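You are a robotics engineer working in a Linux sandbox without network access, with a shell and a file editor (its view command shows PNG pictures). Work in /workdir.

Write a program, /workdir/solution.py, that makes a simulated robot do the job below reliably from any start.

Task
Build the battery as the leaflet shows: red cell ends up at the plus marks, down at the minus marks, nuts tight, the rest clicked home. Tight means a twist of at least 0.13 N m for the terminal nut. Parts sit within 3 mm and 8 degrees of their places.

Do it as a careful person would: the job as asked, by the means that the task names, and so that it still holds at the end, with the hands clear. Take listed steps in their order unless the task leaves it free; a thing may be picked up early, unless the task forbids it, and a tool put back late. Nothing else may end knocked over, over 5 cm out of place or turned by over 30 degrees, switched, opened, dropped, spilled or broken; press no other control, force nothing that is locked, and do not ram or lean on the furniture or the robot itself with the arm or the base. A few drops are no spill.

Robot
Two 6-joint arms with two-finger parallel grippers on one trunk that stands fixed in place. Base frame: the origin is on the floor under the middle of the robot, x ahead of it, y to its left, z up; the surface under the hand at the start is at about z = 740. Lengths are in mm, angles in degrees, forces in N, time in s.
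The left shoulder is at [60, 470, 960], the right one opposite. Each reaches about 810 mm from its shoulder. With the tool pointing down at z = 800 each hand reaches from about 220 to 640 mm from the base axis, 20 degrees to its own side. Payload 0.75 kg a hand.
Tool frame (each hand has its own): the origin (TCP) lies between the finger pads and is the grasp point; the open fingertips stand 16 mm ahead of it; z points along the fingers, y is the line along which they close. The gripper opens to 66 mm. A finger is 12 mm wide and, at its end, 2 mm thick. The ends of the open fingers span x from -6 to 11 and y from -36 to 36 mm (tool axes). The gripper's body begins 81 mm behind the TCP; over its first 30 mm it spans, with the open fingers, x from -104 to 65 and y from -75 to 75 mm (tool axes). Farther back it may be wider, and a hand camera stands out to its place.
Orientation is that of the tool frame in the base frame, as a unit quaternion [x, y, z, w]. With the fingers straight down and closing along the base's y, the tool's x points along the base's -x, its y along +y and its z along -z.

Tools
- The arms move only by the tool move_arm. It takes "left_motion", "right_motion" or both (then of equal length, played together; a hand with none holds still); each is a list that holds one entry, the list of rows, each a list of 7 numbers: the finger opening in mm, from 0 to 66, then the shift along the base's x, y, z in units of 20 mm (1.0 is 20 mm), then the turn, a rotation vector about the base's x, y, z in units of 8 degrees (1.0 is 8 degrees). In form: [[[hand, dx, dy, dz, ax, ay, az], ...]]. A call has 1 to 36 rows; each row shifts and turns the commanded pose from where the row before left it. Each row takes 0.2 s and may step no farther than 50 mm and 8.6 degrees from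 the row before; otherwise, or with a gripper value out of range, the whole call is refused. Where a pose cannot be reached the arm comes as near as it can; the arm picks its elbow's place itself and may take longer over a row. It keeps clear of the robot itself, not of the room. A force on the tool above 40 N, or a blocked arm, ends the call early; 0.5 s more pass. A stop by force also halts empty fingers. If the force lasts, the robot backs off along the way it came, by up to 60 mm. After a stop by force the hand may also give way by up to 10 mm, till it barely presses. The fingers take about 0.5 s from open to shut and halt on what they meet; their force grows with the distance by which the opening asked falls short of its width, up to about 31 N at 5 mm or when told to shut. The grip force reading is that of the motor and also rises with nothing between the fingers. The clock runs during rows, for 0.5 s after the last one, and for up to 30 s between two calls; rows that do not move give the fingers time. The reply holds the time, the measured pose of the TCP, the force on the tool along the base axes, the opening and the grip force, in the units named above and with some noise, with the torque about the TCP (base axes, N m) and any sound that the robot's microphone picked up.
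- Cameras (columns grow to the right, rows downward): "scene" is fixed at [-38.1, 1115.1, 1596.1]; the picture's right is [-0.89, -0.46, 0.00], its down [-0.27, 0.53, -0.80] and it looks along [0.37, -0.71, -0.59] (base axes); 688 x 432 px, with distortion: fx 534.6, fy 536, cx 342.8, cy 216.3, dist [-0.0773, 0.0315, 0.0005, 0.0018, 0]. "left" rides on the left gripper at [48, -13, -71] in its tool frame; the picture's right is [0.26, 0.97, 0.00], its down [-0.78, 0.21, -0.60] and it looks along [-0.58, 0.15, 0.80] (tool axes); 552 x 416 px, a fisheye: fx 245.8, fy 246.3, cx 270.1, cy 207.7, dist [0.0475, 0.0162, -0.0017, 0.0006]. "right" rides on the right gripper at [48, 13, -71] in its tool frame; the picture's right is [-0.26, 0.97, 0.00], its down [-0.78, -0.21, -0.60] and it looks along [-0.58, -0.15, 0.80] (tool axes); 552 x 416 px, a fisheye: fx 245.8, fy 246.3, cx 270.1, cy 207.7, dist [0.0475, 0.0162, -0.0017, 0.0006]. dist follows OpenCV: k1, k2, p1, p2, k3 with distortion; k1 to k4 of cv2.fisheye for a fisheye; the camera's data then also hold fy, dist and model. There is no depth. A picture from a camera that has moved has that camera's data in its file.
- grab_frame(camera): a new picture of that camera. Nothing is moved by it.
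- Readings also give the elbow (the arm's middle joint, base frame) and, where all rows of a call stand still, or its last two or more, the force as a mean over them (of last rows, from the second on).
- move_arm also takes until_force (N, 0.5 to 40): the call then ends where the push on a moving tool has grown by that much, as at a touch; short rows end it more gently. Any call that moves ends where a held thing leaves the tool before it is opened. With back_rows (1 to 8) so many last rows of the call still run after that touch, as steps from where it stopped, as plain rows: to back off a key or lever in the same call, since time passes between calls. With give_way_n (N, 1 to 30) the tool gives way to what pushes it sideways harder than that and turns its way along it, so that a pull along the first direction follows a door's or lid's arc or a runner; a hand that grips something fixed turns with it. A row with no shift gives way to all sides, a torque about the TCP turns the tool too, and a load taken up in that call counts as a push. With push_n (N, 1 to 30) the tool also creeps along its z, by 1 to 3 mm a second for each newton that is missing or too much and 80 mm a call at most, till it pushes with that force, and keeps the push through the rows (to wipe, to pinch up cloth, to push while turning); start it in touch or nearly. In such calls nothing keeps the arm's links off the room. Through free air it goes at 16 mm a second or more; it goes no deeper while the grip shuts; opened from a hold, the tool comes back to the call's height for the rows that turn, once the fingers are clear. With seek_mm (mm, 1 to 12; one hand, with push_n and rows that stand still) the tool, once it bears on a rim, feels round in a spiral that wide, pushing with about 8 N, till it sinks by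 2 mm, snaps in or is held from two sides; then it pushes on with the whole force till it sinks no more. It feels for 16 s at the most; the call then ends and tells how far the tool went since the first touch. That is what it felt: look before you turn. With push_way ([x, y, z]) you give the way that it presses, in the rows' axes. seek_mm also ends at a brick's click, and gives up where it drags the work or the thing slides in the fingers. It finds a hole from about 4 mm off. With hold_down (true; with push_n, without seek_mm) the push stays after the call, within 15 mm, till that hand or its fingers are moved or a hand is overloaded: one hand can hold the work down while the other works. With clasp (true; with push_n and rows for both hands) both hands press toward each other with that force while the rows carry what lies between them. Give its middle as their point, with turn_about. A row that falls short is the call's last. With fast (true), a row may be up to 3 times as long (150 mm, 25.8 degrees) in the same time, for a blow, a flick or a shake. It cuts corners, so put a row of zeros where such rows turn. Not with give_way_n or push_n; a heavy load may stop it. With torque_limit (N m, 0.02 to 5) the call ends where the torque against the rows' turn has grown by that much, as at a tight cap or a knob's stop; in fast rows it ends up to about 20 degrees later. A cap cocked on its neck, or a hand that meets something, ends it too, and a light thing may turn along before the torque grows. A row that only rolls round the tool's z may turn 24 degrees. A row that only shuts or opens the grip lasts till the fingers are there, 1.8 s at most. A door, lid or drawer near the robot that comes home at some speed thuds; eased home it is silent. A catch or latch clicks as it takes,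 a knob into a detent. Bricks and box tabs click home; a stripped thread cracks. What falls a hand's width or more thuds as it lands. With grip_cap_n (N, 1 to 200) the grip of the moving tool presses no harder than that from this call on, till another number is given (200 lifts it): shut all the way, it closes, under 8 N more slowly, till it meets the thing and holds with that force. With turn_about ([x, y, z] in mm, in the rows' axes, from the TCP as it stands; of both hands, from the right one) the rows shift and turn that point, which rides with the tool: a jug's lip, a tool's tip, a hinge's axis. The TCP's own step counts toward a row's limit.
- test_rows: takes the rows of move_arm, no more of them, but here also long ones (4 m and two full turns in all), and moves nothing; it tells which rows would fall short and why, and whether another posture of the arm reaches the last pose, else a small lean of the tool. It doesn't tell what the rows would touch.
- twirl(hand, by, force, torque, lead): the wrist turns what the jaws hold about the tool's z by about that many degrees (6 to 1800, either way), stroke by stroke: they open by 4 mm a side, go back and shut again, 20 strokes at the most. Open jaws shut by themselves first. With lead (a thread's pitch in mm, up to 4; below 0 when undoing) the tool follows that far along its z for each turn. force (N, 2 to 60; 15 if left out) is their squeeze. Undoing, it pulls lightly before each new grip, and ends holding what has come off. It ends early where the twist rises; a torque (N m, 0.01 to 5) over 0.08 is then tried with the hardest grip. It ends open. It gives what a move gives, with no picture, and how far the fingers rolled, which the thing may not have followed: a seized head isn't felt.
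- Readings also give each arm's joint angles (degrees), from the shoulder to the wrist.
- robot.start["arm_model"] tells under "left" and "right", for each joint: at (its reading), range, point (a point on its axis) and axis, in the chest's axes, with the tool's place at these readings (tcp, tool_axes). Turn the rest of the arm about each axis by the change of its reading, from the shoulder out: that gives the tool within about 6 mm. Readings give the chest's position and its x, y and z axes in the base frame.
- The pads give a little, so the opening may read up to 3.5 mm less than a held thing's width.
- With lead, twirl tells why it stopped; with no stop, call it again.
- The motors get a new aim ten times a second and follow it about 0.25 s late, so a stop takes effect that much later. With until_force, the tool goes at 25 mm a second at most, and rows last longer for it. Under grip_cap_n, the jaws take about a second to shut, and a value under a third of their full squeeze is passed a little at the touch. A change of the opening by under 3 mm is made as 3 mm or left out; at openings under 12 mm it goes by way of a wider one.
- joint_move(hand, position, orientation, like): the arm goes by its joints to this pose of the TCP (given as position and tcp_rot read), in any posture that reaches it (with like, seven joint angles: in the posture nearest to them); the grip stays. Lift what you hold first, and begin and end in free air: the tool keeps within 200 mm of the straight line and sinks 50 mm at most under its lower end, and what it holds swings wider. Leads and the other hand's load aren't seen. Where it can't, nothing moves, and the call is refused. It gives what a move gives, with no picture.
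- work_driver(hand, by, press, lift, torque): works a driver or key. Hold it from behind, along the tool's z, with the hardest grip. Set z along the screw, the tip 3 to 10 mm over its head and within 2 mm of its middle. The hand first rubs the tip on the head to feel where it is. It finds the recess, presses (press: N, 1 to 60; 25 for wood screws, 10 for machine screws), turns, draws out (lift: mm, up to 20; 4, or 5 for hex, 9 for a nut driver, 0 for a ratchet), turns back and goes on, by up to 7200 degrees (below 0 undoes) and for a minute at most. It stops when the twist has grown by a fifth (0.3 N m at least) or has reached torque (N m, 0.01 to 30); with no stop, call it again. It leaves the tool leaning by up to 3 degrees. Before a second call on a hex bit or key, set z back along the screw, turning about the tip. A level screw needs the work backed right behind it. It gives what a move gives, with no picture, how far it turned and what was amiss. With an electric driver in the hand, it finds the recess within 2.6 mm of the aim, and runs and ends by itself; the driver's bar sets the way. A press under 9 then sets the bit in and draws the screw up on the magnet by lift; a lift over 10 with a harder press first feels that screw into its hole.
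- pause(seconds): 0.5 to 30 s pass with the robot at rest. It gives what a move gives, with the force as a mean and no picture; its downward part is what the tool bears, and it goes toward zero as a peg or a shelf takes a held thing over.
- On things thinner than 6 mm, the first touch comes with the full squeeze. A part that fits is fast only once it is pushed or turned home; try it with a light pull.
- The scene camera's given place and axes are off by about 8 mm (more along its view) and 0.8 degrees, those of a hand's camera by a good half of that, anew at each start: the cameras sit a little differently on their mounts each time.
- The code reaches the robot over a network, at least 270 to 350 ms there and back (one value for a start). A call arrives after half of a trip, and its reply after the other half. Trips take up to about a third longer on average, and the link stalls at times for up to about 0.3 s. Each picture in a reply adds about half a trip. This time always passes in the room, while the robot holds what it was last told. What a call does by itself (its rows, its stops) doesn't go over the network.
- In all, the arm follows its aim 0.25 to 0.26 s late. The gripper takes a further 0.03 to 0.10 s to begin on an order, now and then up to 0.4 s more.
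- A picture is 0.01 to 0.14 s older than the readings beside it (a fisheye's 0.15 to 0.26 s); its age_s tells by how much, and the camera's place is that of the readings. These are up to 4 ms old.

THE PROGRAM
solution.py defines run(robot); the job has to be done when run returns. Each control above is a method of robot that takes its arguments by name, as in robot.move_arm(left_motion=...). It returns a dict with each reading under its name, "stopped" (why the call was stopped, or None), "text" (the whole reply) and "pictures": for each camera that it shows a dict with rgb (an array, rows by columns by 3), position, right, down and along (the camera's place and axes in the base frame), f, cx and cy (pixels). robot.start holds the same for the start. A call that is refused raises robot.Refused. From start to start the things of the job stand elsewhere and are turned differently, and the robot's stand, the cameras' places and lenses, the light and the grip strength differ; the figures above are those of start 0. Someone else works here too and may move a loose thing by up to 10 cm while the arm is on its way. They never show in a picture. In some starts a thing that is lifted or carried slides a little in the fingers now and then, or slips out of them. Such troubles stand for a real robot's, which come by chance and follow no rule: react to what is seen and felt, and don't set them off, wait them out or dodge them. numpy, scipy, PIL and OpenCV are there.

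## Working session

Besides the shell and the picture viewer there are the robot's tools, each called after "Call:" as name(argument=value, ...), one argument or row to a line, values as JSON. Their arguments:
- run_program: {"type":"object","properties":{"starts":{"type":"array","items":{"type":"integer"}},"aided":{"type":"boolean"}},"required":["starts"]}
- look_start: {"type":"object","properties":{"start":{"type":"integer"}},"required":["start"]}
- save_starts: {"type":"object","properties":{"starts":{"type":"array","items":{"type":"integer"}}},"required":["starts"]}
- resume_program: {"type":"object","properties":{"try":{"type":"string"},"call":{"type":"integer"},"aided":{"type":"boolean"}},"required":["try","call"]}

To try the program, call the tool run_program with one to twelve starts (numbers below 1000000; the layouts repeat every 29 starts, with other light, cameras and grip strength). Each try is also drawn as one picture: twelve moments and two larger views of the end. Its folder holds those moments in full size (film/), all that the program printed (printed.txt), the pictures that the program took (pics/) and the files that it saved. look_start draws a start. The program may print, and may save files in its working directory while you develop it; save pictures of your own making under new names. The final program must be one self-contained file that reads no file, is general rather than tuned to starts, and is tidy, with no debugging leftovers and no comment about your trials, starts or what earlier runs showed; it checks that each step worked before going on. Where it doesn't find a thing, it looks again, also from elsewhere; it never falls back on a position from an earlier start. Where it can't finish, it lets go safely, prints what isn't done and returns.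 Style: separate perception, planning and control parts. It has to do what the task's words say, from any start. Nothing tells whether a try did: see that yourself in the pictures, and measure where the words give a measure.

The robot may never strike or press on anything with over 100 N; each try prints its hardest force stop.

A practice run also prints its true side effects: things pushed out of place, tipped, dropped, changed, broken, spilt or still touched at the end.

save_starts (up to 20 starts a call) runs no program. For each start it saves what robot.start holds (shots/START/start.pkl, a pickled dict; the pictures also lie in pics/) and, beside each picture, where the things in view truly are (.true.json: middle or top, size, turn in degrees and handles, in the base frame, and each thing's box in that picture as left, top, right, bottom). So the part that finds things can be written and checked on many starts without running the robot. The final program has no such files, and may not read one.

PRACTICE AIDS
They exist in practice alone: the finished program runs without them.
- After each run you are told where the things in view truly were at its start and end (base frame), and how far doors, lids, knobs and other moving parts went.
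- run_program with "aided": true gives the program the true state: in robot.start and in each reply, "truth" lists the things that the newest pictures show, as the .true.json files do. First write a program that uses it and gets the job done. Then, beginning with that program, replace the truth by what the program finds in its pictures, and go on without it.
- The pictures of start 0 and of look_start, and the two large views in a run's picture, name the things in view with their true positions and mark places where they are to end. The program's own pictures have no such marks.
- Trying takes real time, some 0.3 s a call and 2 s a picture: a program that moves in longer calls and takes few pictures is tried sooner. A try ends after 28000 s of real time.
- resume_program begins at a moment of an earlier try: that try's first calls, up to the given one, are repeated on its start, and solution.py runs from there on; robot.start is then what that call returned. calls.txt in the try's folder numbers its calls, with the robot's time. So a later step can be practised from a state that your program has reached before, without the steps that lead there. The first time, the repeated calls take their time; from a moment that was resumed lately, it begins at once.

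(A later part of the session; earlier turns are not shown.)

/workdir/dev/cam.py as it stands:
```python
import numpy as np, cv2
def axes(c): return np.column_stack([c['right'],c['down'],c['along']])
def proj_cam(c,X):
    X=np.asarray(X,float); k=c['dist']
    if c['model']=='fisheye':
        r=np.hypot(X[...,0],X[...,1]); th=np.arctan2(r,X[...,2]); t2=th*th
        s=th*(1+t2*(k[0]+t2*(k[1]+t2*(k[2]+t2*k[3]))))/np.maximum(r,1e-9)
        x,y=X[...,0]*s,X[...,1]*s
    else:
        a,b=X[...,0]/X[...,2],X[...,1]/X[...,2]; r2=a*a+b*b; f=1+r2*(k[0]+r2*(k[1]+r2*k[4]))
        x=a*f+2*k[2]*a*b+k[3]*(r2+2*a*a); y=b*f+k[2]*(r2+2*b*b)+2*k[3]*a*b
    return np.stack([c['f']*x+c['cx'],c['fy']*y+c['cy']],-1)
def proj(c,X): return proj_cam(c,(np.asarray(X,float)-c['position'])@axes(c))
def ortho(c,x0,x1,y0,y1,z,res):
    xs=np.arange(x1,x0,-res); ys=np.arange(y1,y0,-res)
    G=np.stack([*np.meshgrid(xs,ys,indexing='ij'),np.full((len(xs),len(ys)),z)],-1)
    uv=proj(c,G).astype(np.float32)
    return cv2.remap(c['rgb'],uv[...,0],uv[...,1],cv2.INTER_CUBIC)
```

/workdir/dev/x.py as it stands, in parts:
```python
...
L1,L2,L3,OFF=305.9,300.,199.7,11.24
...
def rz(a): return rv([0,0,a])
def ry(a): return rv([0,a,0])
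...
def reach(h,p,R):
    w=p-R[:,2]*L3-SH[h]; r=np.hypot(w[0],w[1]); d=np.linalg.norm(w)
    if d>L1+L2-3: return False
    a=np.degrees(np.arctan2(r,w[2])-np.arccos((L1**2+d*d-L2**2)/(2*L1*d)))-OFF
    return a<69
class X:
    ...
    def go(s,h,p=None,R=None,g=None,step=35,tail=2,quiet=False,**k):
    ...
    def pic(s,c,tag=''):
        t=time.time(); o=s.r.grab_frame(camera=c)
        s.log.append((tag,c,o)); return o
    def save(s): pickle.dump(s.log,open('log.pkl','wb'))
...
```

View /workdir/tmp/a.png

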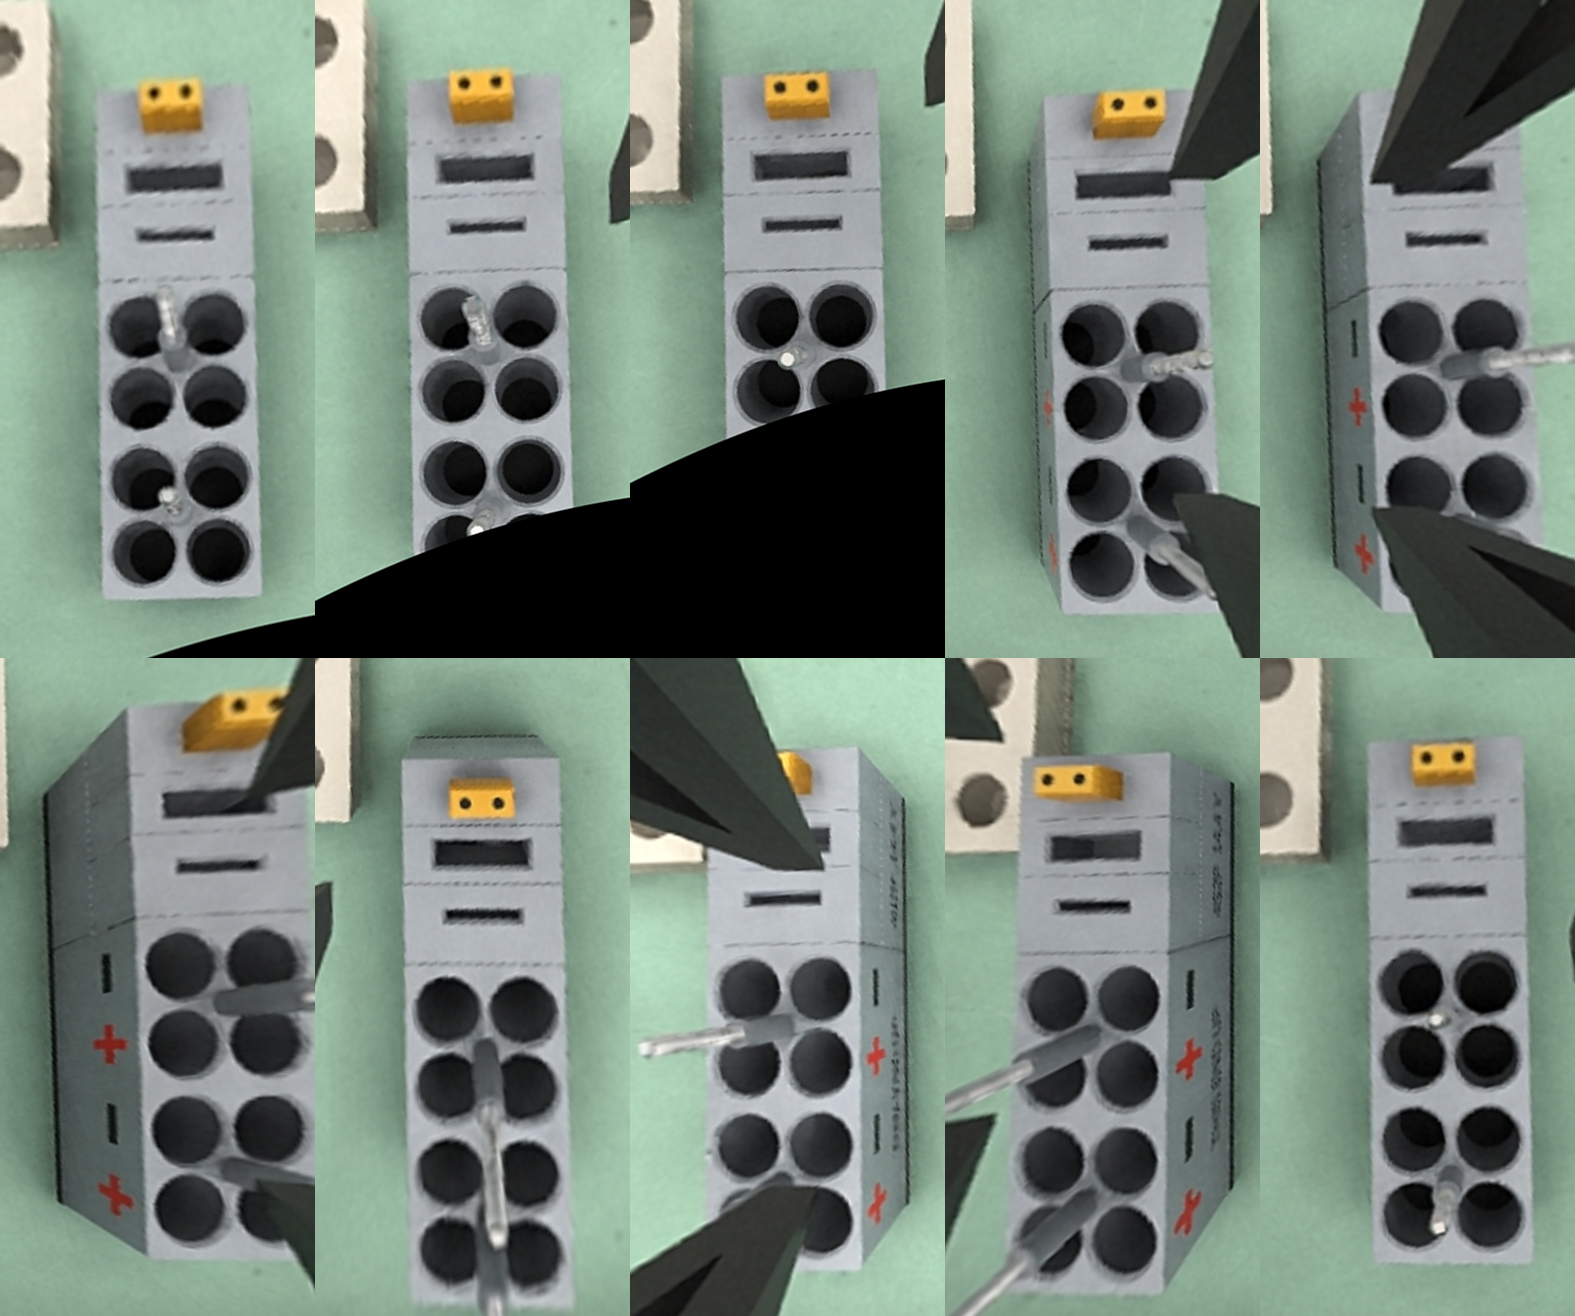

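```bash
cd /workdir; cat > tmp/c1.py <<'E'
import sys,pickle,json; sys.path.insert(0,'/workdir/dev')
from cam import *
def matcol(rgb):
    p=rgb[::4,::4].reshape(-1,3).astype(np.float32)+1
    l=np.log(p); a=l[:,1]-l[:,0]; b=l[:,1]-l[:,2]
    ok=(a+b>0.17)&(a>0.0)&(p[:,1]>50)&(a<0.75)&(np.abs(b)<0.5)
    H,xe,ye=np.histogram2d(a[ok],b[ok],bins=(40,40),range=((0,.8),(-.3,.5)))
    H=cv2.GaussianBlur(H,(0,0),1.2); i,j=np.unravel_index(H.argmax(),H.shape)
    m=ok&(np.abs(a-xe[i]-.01)<.06)&(np.abs(b-ye[j]-.01)<.06)
    return np.median(p[m],0),m.mean()
if __name__=='__main__':
    T=[]
    for s in range(29):
        d=pickle.load(open(f'/workdir/shots/{s}/start.pkl','rb'))
        out=[]
        for c in ('scene','left','right'):
            m,f=matcol(d['pictures'][c]['rgb']); out.append((m.astype(int).tolist(),round(float(f),2)))
        print(s,out,d['pictures']['left']['f'],d['pictures']['scene']['f'],np.round(d['pictures']['scene']['position']))
        im=d['pictures']['left']['rgb']; m,f=matcol(im)
        T.append(np.clip(im/m*np.array([140,180,155]),0,255).astype(np.uint8)[:300:,60:460])
    W=np.vstack([np.hstack(T[i*5:i*5+5]) for i in range(4)])
    cv2.imwrite('/workdir/tmp/a.png',W[...,::-1])
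E
python3 tmp/c1.py
```

```text
0 [([139, 184, 170], 0.23), ([160, 195, 169], 0.34), ([149, 199, 183], 0.47)] 245.8 534.6 [ -38. 1115. 1596.]
1 [([98, 128, 116], 0.39), ([134, 181, 171], 0.43), ([127, 175, 165], 0.41)] 245.8 509.6 [ 297.  742. 1484.]
2 [([109, 133, 110], 0.33), ([127, 158, 139], 0.39), ([136, 167, 146], 0.39)] 245.8 448.3 [ 328.  701. 1484.]
3 [([105, 139, 122], 0.32), ([136, 172, 154], 0.41), ([132, 169, 154], 0.36)] 245.8 534.6 [  88. -896. 1507.]
4 [([108, 149, 134], 0.29), ([136, 169, 146], 0.42), ([126, 162, 146], 0.41)] 245.8 493.0 [ 269.  891. 1389.]
5 [([123, 161, 144], 0.34), ([161, 216, 200], 0.39), ([157, 197, 177], 0.38)] 245.8 534.6 [ 142.  748. 1448.]
6 [([105, 140, 124], 0.32), ([143, 190, 178], 0.35), ([157, 202, 179], 0.45)] 245.8 534.6 [  21.  802. 1394.]
7 [([97, 148, 144], 0.28), ([144, 182, 163], 0.41), ([151, 188, 166], 0.39)] 245.8 521.8 [ -18.  779. 1380.]
8 [([119, 152, 133], 0.24), ([146, 188, 169], 0.38), ([137, 175, 156], 0.34)] 245.8 534.6 [  133. -1057.  1655.]
9 [([122, 155, 126], 0.32), ([123, 182, 172], 0.34), ([132, 176, 158], 0.42)] 245.8 494.6 [ 273.  840. 1390.]
10 [([113, 147, 129], 0.33), ([142, 184, 165], 0.39), ([172, 220, 198], 0.43)] 245.8 534.6 [ 145.  777. 1421.]
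11 [([127, 157, 141], 0.29), ([155, 190, 173], 0.36), ([167, 215, 199], 0.42)] 245.8 431.8 [ 216.  911. 1414.]
12 [([113, 148, 131], 0.23), ([123, 159, 142], 0.39), ([128, 171, 160], 0.42)] 245.8 534.6 [  66. 1199. 1620.]
13 [([103, 133, 124], 0.26), ([133, 175, 167], 0.39), ([116, 154, 146], 0.46)] 245.8 534.6 [ 215. -830. 1835.]
14 [([78, 107, 98], 0.35), ([124, 167, 157], 0.37), ([151, 193, 178], 0.38)] 245.8 510.9 [ 109.  854. 1414.]
15 [([127, 165, 149], 0.27), ([169, 219, 205], 0.38), ([166, 206, 185], 0.37)] 245.8 534.6 [ 158.  822. 1921.]
16 [([125, 164, 149], 0.31), ([170, 224, 207], 0.39), ([172, 225, 209], 0.39)] 245.8 482.5 [ 181.  722. 1516.]
17 [([123, 160, 142], 0.29), ([158, 205, 184], 0.42), ([167, 216, 195], 0.41)] 245.8 534.6 [ 222.  942. 1659.]
18 [([91, 119, 107], 0.34), ([125, 152, 136], 0.42), ([136, 166, 153], 0.37)] 245.8 463.8 [ 184.  733. 1471.]
19 [([117, 161, 146], 0.32), ([167, 215, 193], 0.35), ([165, 212, 189], 0.36)] 245.8 496.4 [ 166. -841. 1436.]
20 [([114, 154, 138], 0.28), ([136, 175, 155], 0.4), ([111, 144, 131], 0.41)] 245.8 406.5 [ 187. -489. 1657.]
21 [([109, 143, 123], 0.29), ([131, 166, 146], 0.41), ([119, 154, 132], 0.35)] 245.8 483.8 [ 152. -762. 1577.]
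22 [([110, 139, 122], 0.25), ([143, 179, 160], 0.4), ([147, 193, 179], 0.38)] 245.8 534.6 [  72. -770. 1803.]
23 [([101, 134, 117], 0.31), ([109, 146, 129], 0.41), ([124, 167, 148], 0.38)] 245.8 438.4 [ 239.  210. 1807.]
24 [([92, 127, 115], 0.36), ([120, 164, 148], 0.4), ([138, 177, 157], 0.37)] 245.8 534.6 [ 352.  811. 1403.]
25 [([93, 127, 116], 0.38), ([126, 167, 149], 0.37), ([112, 152, 140], 0.36)] 245.8 523.7 [ 164.  760. 1438.]
26 [([113, 162, 152], 0.32), ([133, 179, 165], 0.37), ([159, 213, 192], 0.42)] 245.8 534.6 [ 113. -383. 1682.]
27 [([106, 134, 117], 0.26), ([137, 176, 156], 0.38), ([128, 164, 144], 0.34)] 245.8 534.6 [ 136. -809. 1732.]
28 [([128, 165, 145], 0.32), ([166, 210, 185], 0.34), ([140, 180, 160], 0.45)] 245.8 534.6 [  65.  870. 1318.]
```

View /workdir/tmp/a.png

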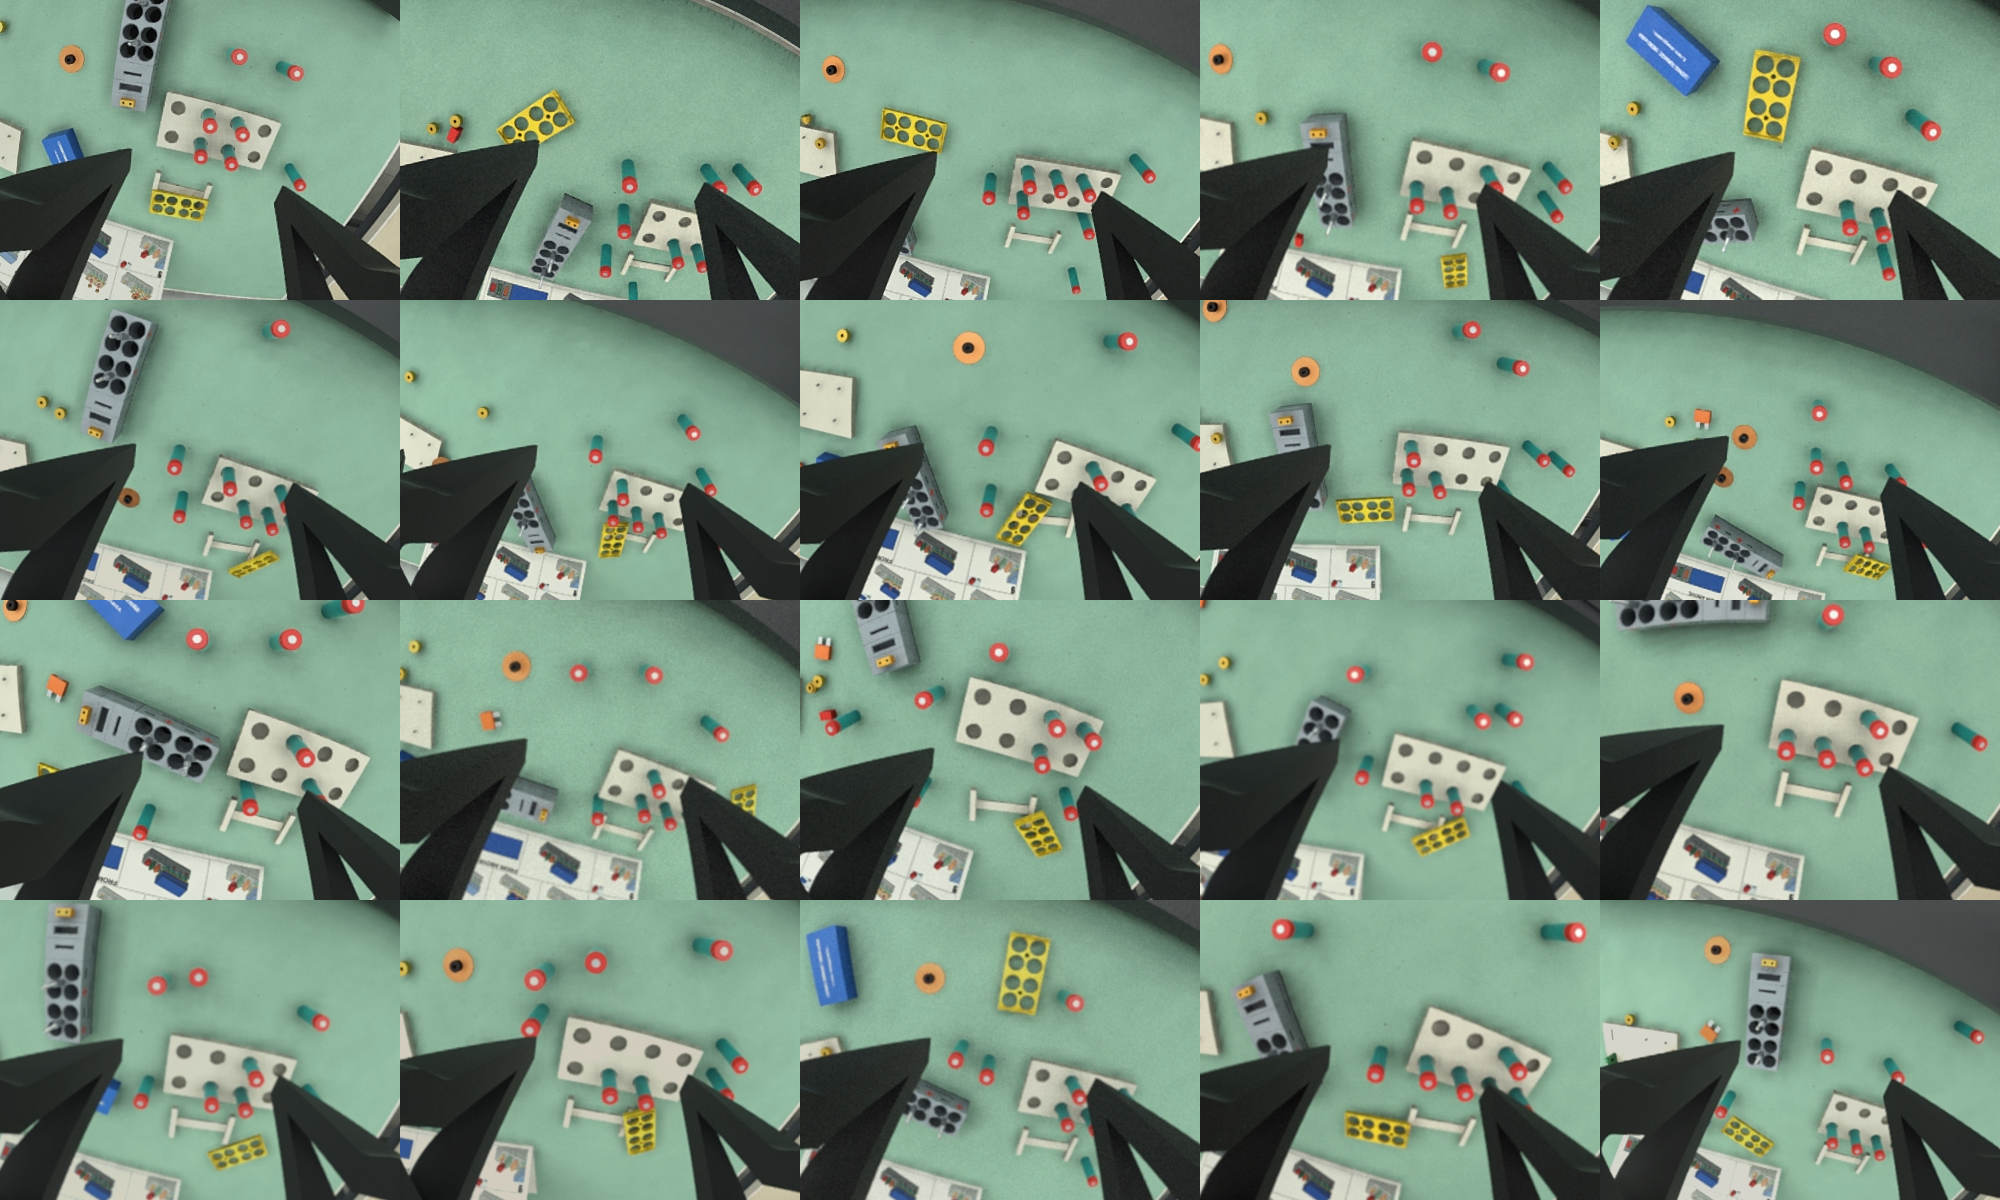

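```bash
cd /workdir
cat > solution.py <<'E'
import sys; sys.path.insert(0,'/workdir/dev')
from x import *
def run(robot):
    sys.stdout=open('log.txt','w')
    x=X(robot)
    H=[t for t in robot.start['truth'] if 'housing' in t['name']][0]; c=np.array(H['centre'])
    x.go('right',[300,-330,950],D)
    x.go('left',[300,330,950],D)
    rng=np.random.default_rng(1)
    for h,sg in (('left',1),('right',-1)):
        for g in (66,45,22,0):
            x.go(h,g=g,tail=4); x.pic(h,'g')
        x.go(h,[c[0],c[1],930],g=66)
        for yaw,tl in [(0,0),(0,0),(0,20),(0,-20),(-45,0),(-90,0),(-90,0),(-90,25),(-90,-20),(-135,0),(-180,0),(-180,0),(-90,0),(0,0),(45,0),(90,0),(90,0),(0,0)]:
            R=rz(sg*yaw)@ry(-tl)@D
            p=np.array([c[0],c[1],872])+rng.uniform(-1,1,3)*[25,15,6]-(R[:,2]*[1,1,0])*80
            if not reach(h,p,R): continue
            x.go(h,p,R); o=x.pic(h,'h'); o['cmd']=(x.P[h].copy(),x.R[h].copy())
        x.go(h,[300,sg*330,950],D)
    x.save()
    sys.stdout.flush()
E
```

```text
(no output)
```

Call:
run_program(
  starts=[19,48,77,15],
  aided=true,
)

```text
start 19: the program ran to its end; ended at 132 s after 88 calls; force stops 0; side effects: none; picture: runs/007_start19/film.png
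truly, at the start (base frame, mm): battery housing middle [320.0, 21.0, 786.0], turned -171.0 degrees; battery cell middle [230.0, 344.0, 775.0], turned -54.0 degrees; battery cell middle [344.0, 250.0, 775.0], turned -168.0 degrees; battery cell middle [348.0, 130.0, 775.0], turned -74.0 degrees; battery cell middle [506.0, -17.0, 775.0], turned -142.0 degrees; battery cell middle [504.0, 346.0, 779.0], turned -90.0 degrees; battery cell middle [504.0, 296.0, 779.0], turned -90.0 degrees; battery cell middle [504.0, 246.0, 779.0], turned -90.0 degrees; battery cell middle [504.0, 196.0, 779.0], turned -90.0 degrees; cell spacer middle [603.0, 34.0, 746.0], turned 66.0 degrees; copper contact disc middle [566.0, -464.0, 746.0], turned -6.0 degrees; copper contact disc middle [244.0, -89.0, 746.0], turned -132.0 degrees; terminal nut middle [441.0, -138.0, 761.0], turned -29.0 degrees; terminal nut middle [397.0, -251.0, 747.0], turned 151.0 degrees; battery cover middle [598.0, -118.0, 755.0], turned -59.0 degrees; balance board middle [494.0, -292.0, 762.0], turned -86.0 degrees
truly, at the end (base frame, mm): battery housing middle [320.0, 21.0, 786.0], turned -171.0 degrees; battery cell middle [230.0, 344.0, 775.0], turned -54.0 degrees; battery cell middle [344.0, 250.0, 775.0], turned -168.0 degrees; battery cell middle [348.0, 130.0, 775.0], turned -74.0 degrees; battery cell middle [506.0, -17.0, 775.0], turned -142.0 degrees; battery cell middle [504.0, 346.0, 779.0], turned -90.0 degrees; battery cell middle [504.0, 296.0, 779.0], turned -90.0 degrees; battery cell middle [504.0, 196.0, 779.0], turned -90.0 degrees; cell spacer middle [603.0, 34.0, 746.0], turned 66.0 degrees; copper contact disc middle [566.0, -464.0, 746.0], turned -6.0 degrees; copper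 contact disc middle [244.0, -89.0, 746.0], turned -132.0 degrees; terminal nut middle [441.0, -138.0, 761.0], turned -29.0 degrees; terminal nut middle [397.0, -251.0, 747.0], turned 151.0 degrees; battery cover middle [598.0, -118.0, 755.0], turned -59.0 degrees; balance board middle [494.0, -292.0, 762.0], turned -86.0 degrees; blade fuse middle [383.0, -75.0, 744.0], turned 151.0 degrees

start 48: the program ran to its end; ended at 135 s after 88 calls; force stops 0; side effects: none; picture: runs/007_start48/film.png
truly, at the start (base frame, mm): battery housing middle [320.0, 21.0, 786.0], turned -171.0 degrees; battery cell middle [230.0, 344.0, 775.0], turned -54.0 degrees; battery cell middle [344.0, 250.0, 775.0], turned -168.0 degrees; battery cell middle [348.0, 130.0, 775.0], turned -74.0 degrees; battery cell middle [506.0, -17.0, 775.0], turned -142.0 degrees; battery cell middle [504.0, 346.0, 779.0], turned -90.0 degrees; battery cell middle [504.0, 296.0, 779.0], turned -90.0 degrees; battery cell middle [504.0, 246.0, 779.0], turned -90.0 degrees; battery cell middle [504.0, 196.0, 779.0], turned -90.0 degrees; cell spacer middle [603.0, 34.0, 746.0], turned 66.0 degrees; copper contact disc middle [566.0, -464.0, 746.0], turned -6.0 degrees; copper contact disc middle [244.0, -89.0, 746.0], turned -132.0 degrees; terminal nut middle [441.0, -138.0, 761.0], turned -29.0 degrees; terminal nut middle [397.0, -251.0, 747.0], turned 151.0 degrees; battery cover middle [598.0, -118.0, 755.0], turned -59.0 degrees; balance board middle [494.0, -292.0, 762.0], turned -86.0 degrees
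truly, at the end (base frame, mm): battery housing middle [320.0, 21.0, 786.0], turned -171.0 degrees; battery cell middle [230.0, 344.0, 775.0], turned -54.0 degrees; battery cell middle [344.0, 250.0, 775.0], turned -168.0 degrees; battery cell middle [348.0, 130.0, 775.0], turned -74.0 degrees; battery cell middle [506.0, -17.0, 775.0], turned -142.0 degrees; battery cell middle [504.0, 346.0, 779.0], turned -90.0 degrees; battery cell middle [504.0, 296.0, 779.0], turned -90.0 degrees; battery cell middle [504.0, 246.0, 779.0], turned -90.0 degrees; battery cell middle [504.0, 196.0, 779.0], turned -90.0 degrees; cell spacer middle [603.0, 34.0, 746.0], turned 66.0 degrees; copper contact disc middle [566.0, -464.0, 746.0], turned -6.0 degrees; copper contact disc middle [244.0, -89.0, 746.0], turned -132.0 degrees; terminal nut middle [441.0, -138.0, 761.0], turned -29.0 degrees; terminal nut middle [397.0, -251.0, 747.0], turned 151.0 degrees; battery cover middle [598.0, -118.0, 755.0], turned -59.0 degrees; balance board middle [494.0, -292.0, 762.0], turned -86.0 degrees

start 77: the program ran to its end; ended at 141 s after 88 calls; force stops 0; side effects: none; picture: runs/007_start77/film.png
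truly, at the start (base frame, mm): battery housing middle [320.0, 21.0, 786.0], turned -171.0 degrees; battery cell middle [230.0, 344.0, 775.0], turned -54.0 degrees; battery cell middle [344.0, 250.0, 775.0], turned -168.0 degrees; battery cell middle [348.0, 130.0, 775.0], turned -74.0 degrees; battery cell middle [506.0, -17.0, 775.0], turned -142.0 degrees; battery cell middle [504.0, 346.0, 779.0], turned -90.0 degrees; battery cell middle [504.0, 296.0, 779.0], turned -90.0 degrees; battery cell middle [504.0, 246.0, 779.0], turned -90.0 degrees; battery cell middle [504.0, 196.0, 779.0], turned -90.0 degrees; cell spacer middle [603.0, 34.0, 746.0], turned 66.0 degrees; copper contact disc middle [566.0, -464.0, 746.0], turned -6.0 degrees; copper contact disc middle [244.0, -89.0, 746.0], turned -132.0 degrees; terminal nut middle [441.0, -138.0, 761.0], turned -29.0 degrees; terminal nut middle [397.0, -251.0, 747.0], turned 151.0 degrees; battery cover middle [598.0, -118.0, 755.0], turned -59.0 degrees; balance board middle [494.0, -292.0, 762.0], turned -86.0 degrees
truly, at the end (base frame, mm): battery housing middle [320.0, 21.0, 786.0], turned -171.0 degrees; battery cell middle [230.0, 344.0, 775.0], turned -54.0 degrees; battery cell middle [344.0, 250.0, 775.0], turned -168.0 degrees; battery cell middle [348.0, 130.0, 775.0], turned -74.0 degrees; battery cell middle [506.0, -17.0, 775.0], turned -142.0 degrees; battery cell middle [504.0, 346.0, 779.0], turned -90.0 degrees; battery cell middle [504.0, 296.0, 779.0], turned -90.0 degrees; battery cell middle [504.0, 246.0, 779.0], turned -90.0 degrees; battery cell middle [504.0, 196.0, 779.0], turned -90.0 degrees; cell spacer middle [603.0, 34.0, 746.0], turned 66.0 degrees; copper contact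 disc middle [566.0, -464.0, 746.0], turned -6.0 degrees; copper contact disc middle [244.0, -89.0, 746.0], turned -132.0 degrees; terminal nut middle [441.0, -138.0, 761.0], turned -29.0 degrees; terminal nut middle [397.0, -251.0, 747.0], turned 151.0 degrees; battery cover middle [598.0, -118.0, 755.0], turned -59.0 degrees; balance board middle [494.0, -292.0, 762.0], turned -86.0 degrees

start 15: the program ran to its end; ended at 121 s after 82 calls; force stops 0; side effects: none; picture: runs/007_start15/film.png
truly, at the start (base frame, mm): battery housing middle [358.0, 31.0, 786.0], turned 178.0 degrees; battery cell middle [357.0, 368.0, 775.0], turned -41.0 degrees; battery cell middle [452.0, 305.0, 779.0], turned -90.0 degrees; battery cell middle [339.0, 206.0, 775.0], turned 10.0 degrees; battery cell middle [356.0, 161.0, 775.0], turned 47.0 degrees; battery cell middle [483.0, 424.0, 775.0], turned -54.0 degrees; battery cell middle [504.0, 304.0, 779.0], turned -90.0 degrees; battery cell middle [504.0, 254.0, 779.0], turned -90.0 degrees; battery cell middle [517.0, 154.0, 775.0], turned -96.0 degrees; cell spacer middle [650.0, 341.0, 746.0], turned 124.0 degrees; copper contact disc middle [625.0, -388.0, 746.0], turned -88.0 degrees; copper contact disc middle [375.0, -282.0, 746.0], turned -149.0 degrees; terminal nut middle [342.0, -160.0, 747.0], turned -105.0 degrees; terminal nut middle [363.0, -216.0, 747.0], turned 80.0 degrees; battery cover middle [535.0, 47.0, 755.0], turned -110.0 degrees; balance board middle [525.0, -310.0, 762.0], turned -96.0 degrees
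truly, at the end (base frame, mm): battery housing middle [358.0, 31.0, 786.0], turned 178.0 degrees; battery cell middle [357.0, 368.0, 775.0], turned -41.0 degrees; battery cell middle [452.0, 305.0, 779.0], turned -90.0 degrees; battery cell middle [339.0, 206.0, 775.0], turned 10.0 degrees; battery cell middle [356.0, 161.0, 775.0], turned 47.0 degrees; battery cell middle [483.0, 424.0, 775.0], turned -54.0 degrees; battery cell middle [504.0, 304.0, 779.0], turned -90.0 degrees; battery cell middle [504.0, 254.0, 779.0], turned -90.0 degrees; battery cell middle [517.0, 154.0, 775.0], turned -96.0 degrees; cell spacer middle [650.0, 341.0, 746.0], turned 124.0 degrees; copper contact disc middle [625.0, -388.0, 746.0], turned -88.0 degrees; copper contact disc middle [375.0, -282.0, 746.0], turned -149.0 degrees; terminal nut middle [342.0, -160.0, 747.0], turned -105.0 degrees; terminal nut middle [363.0, -216.0, 747.0], turned 80.0 degrees; battery cover middle [535.0, 47.0, 755.0], turned -110.0 degrees; balance board middle [525.0, -310.0, 762.0], turned -96.0 degrees
```

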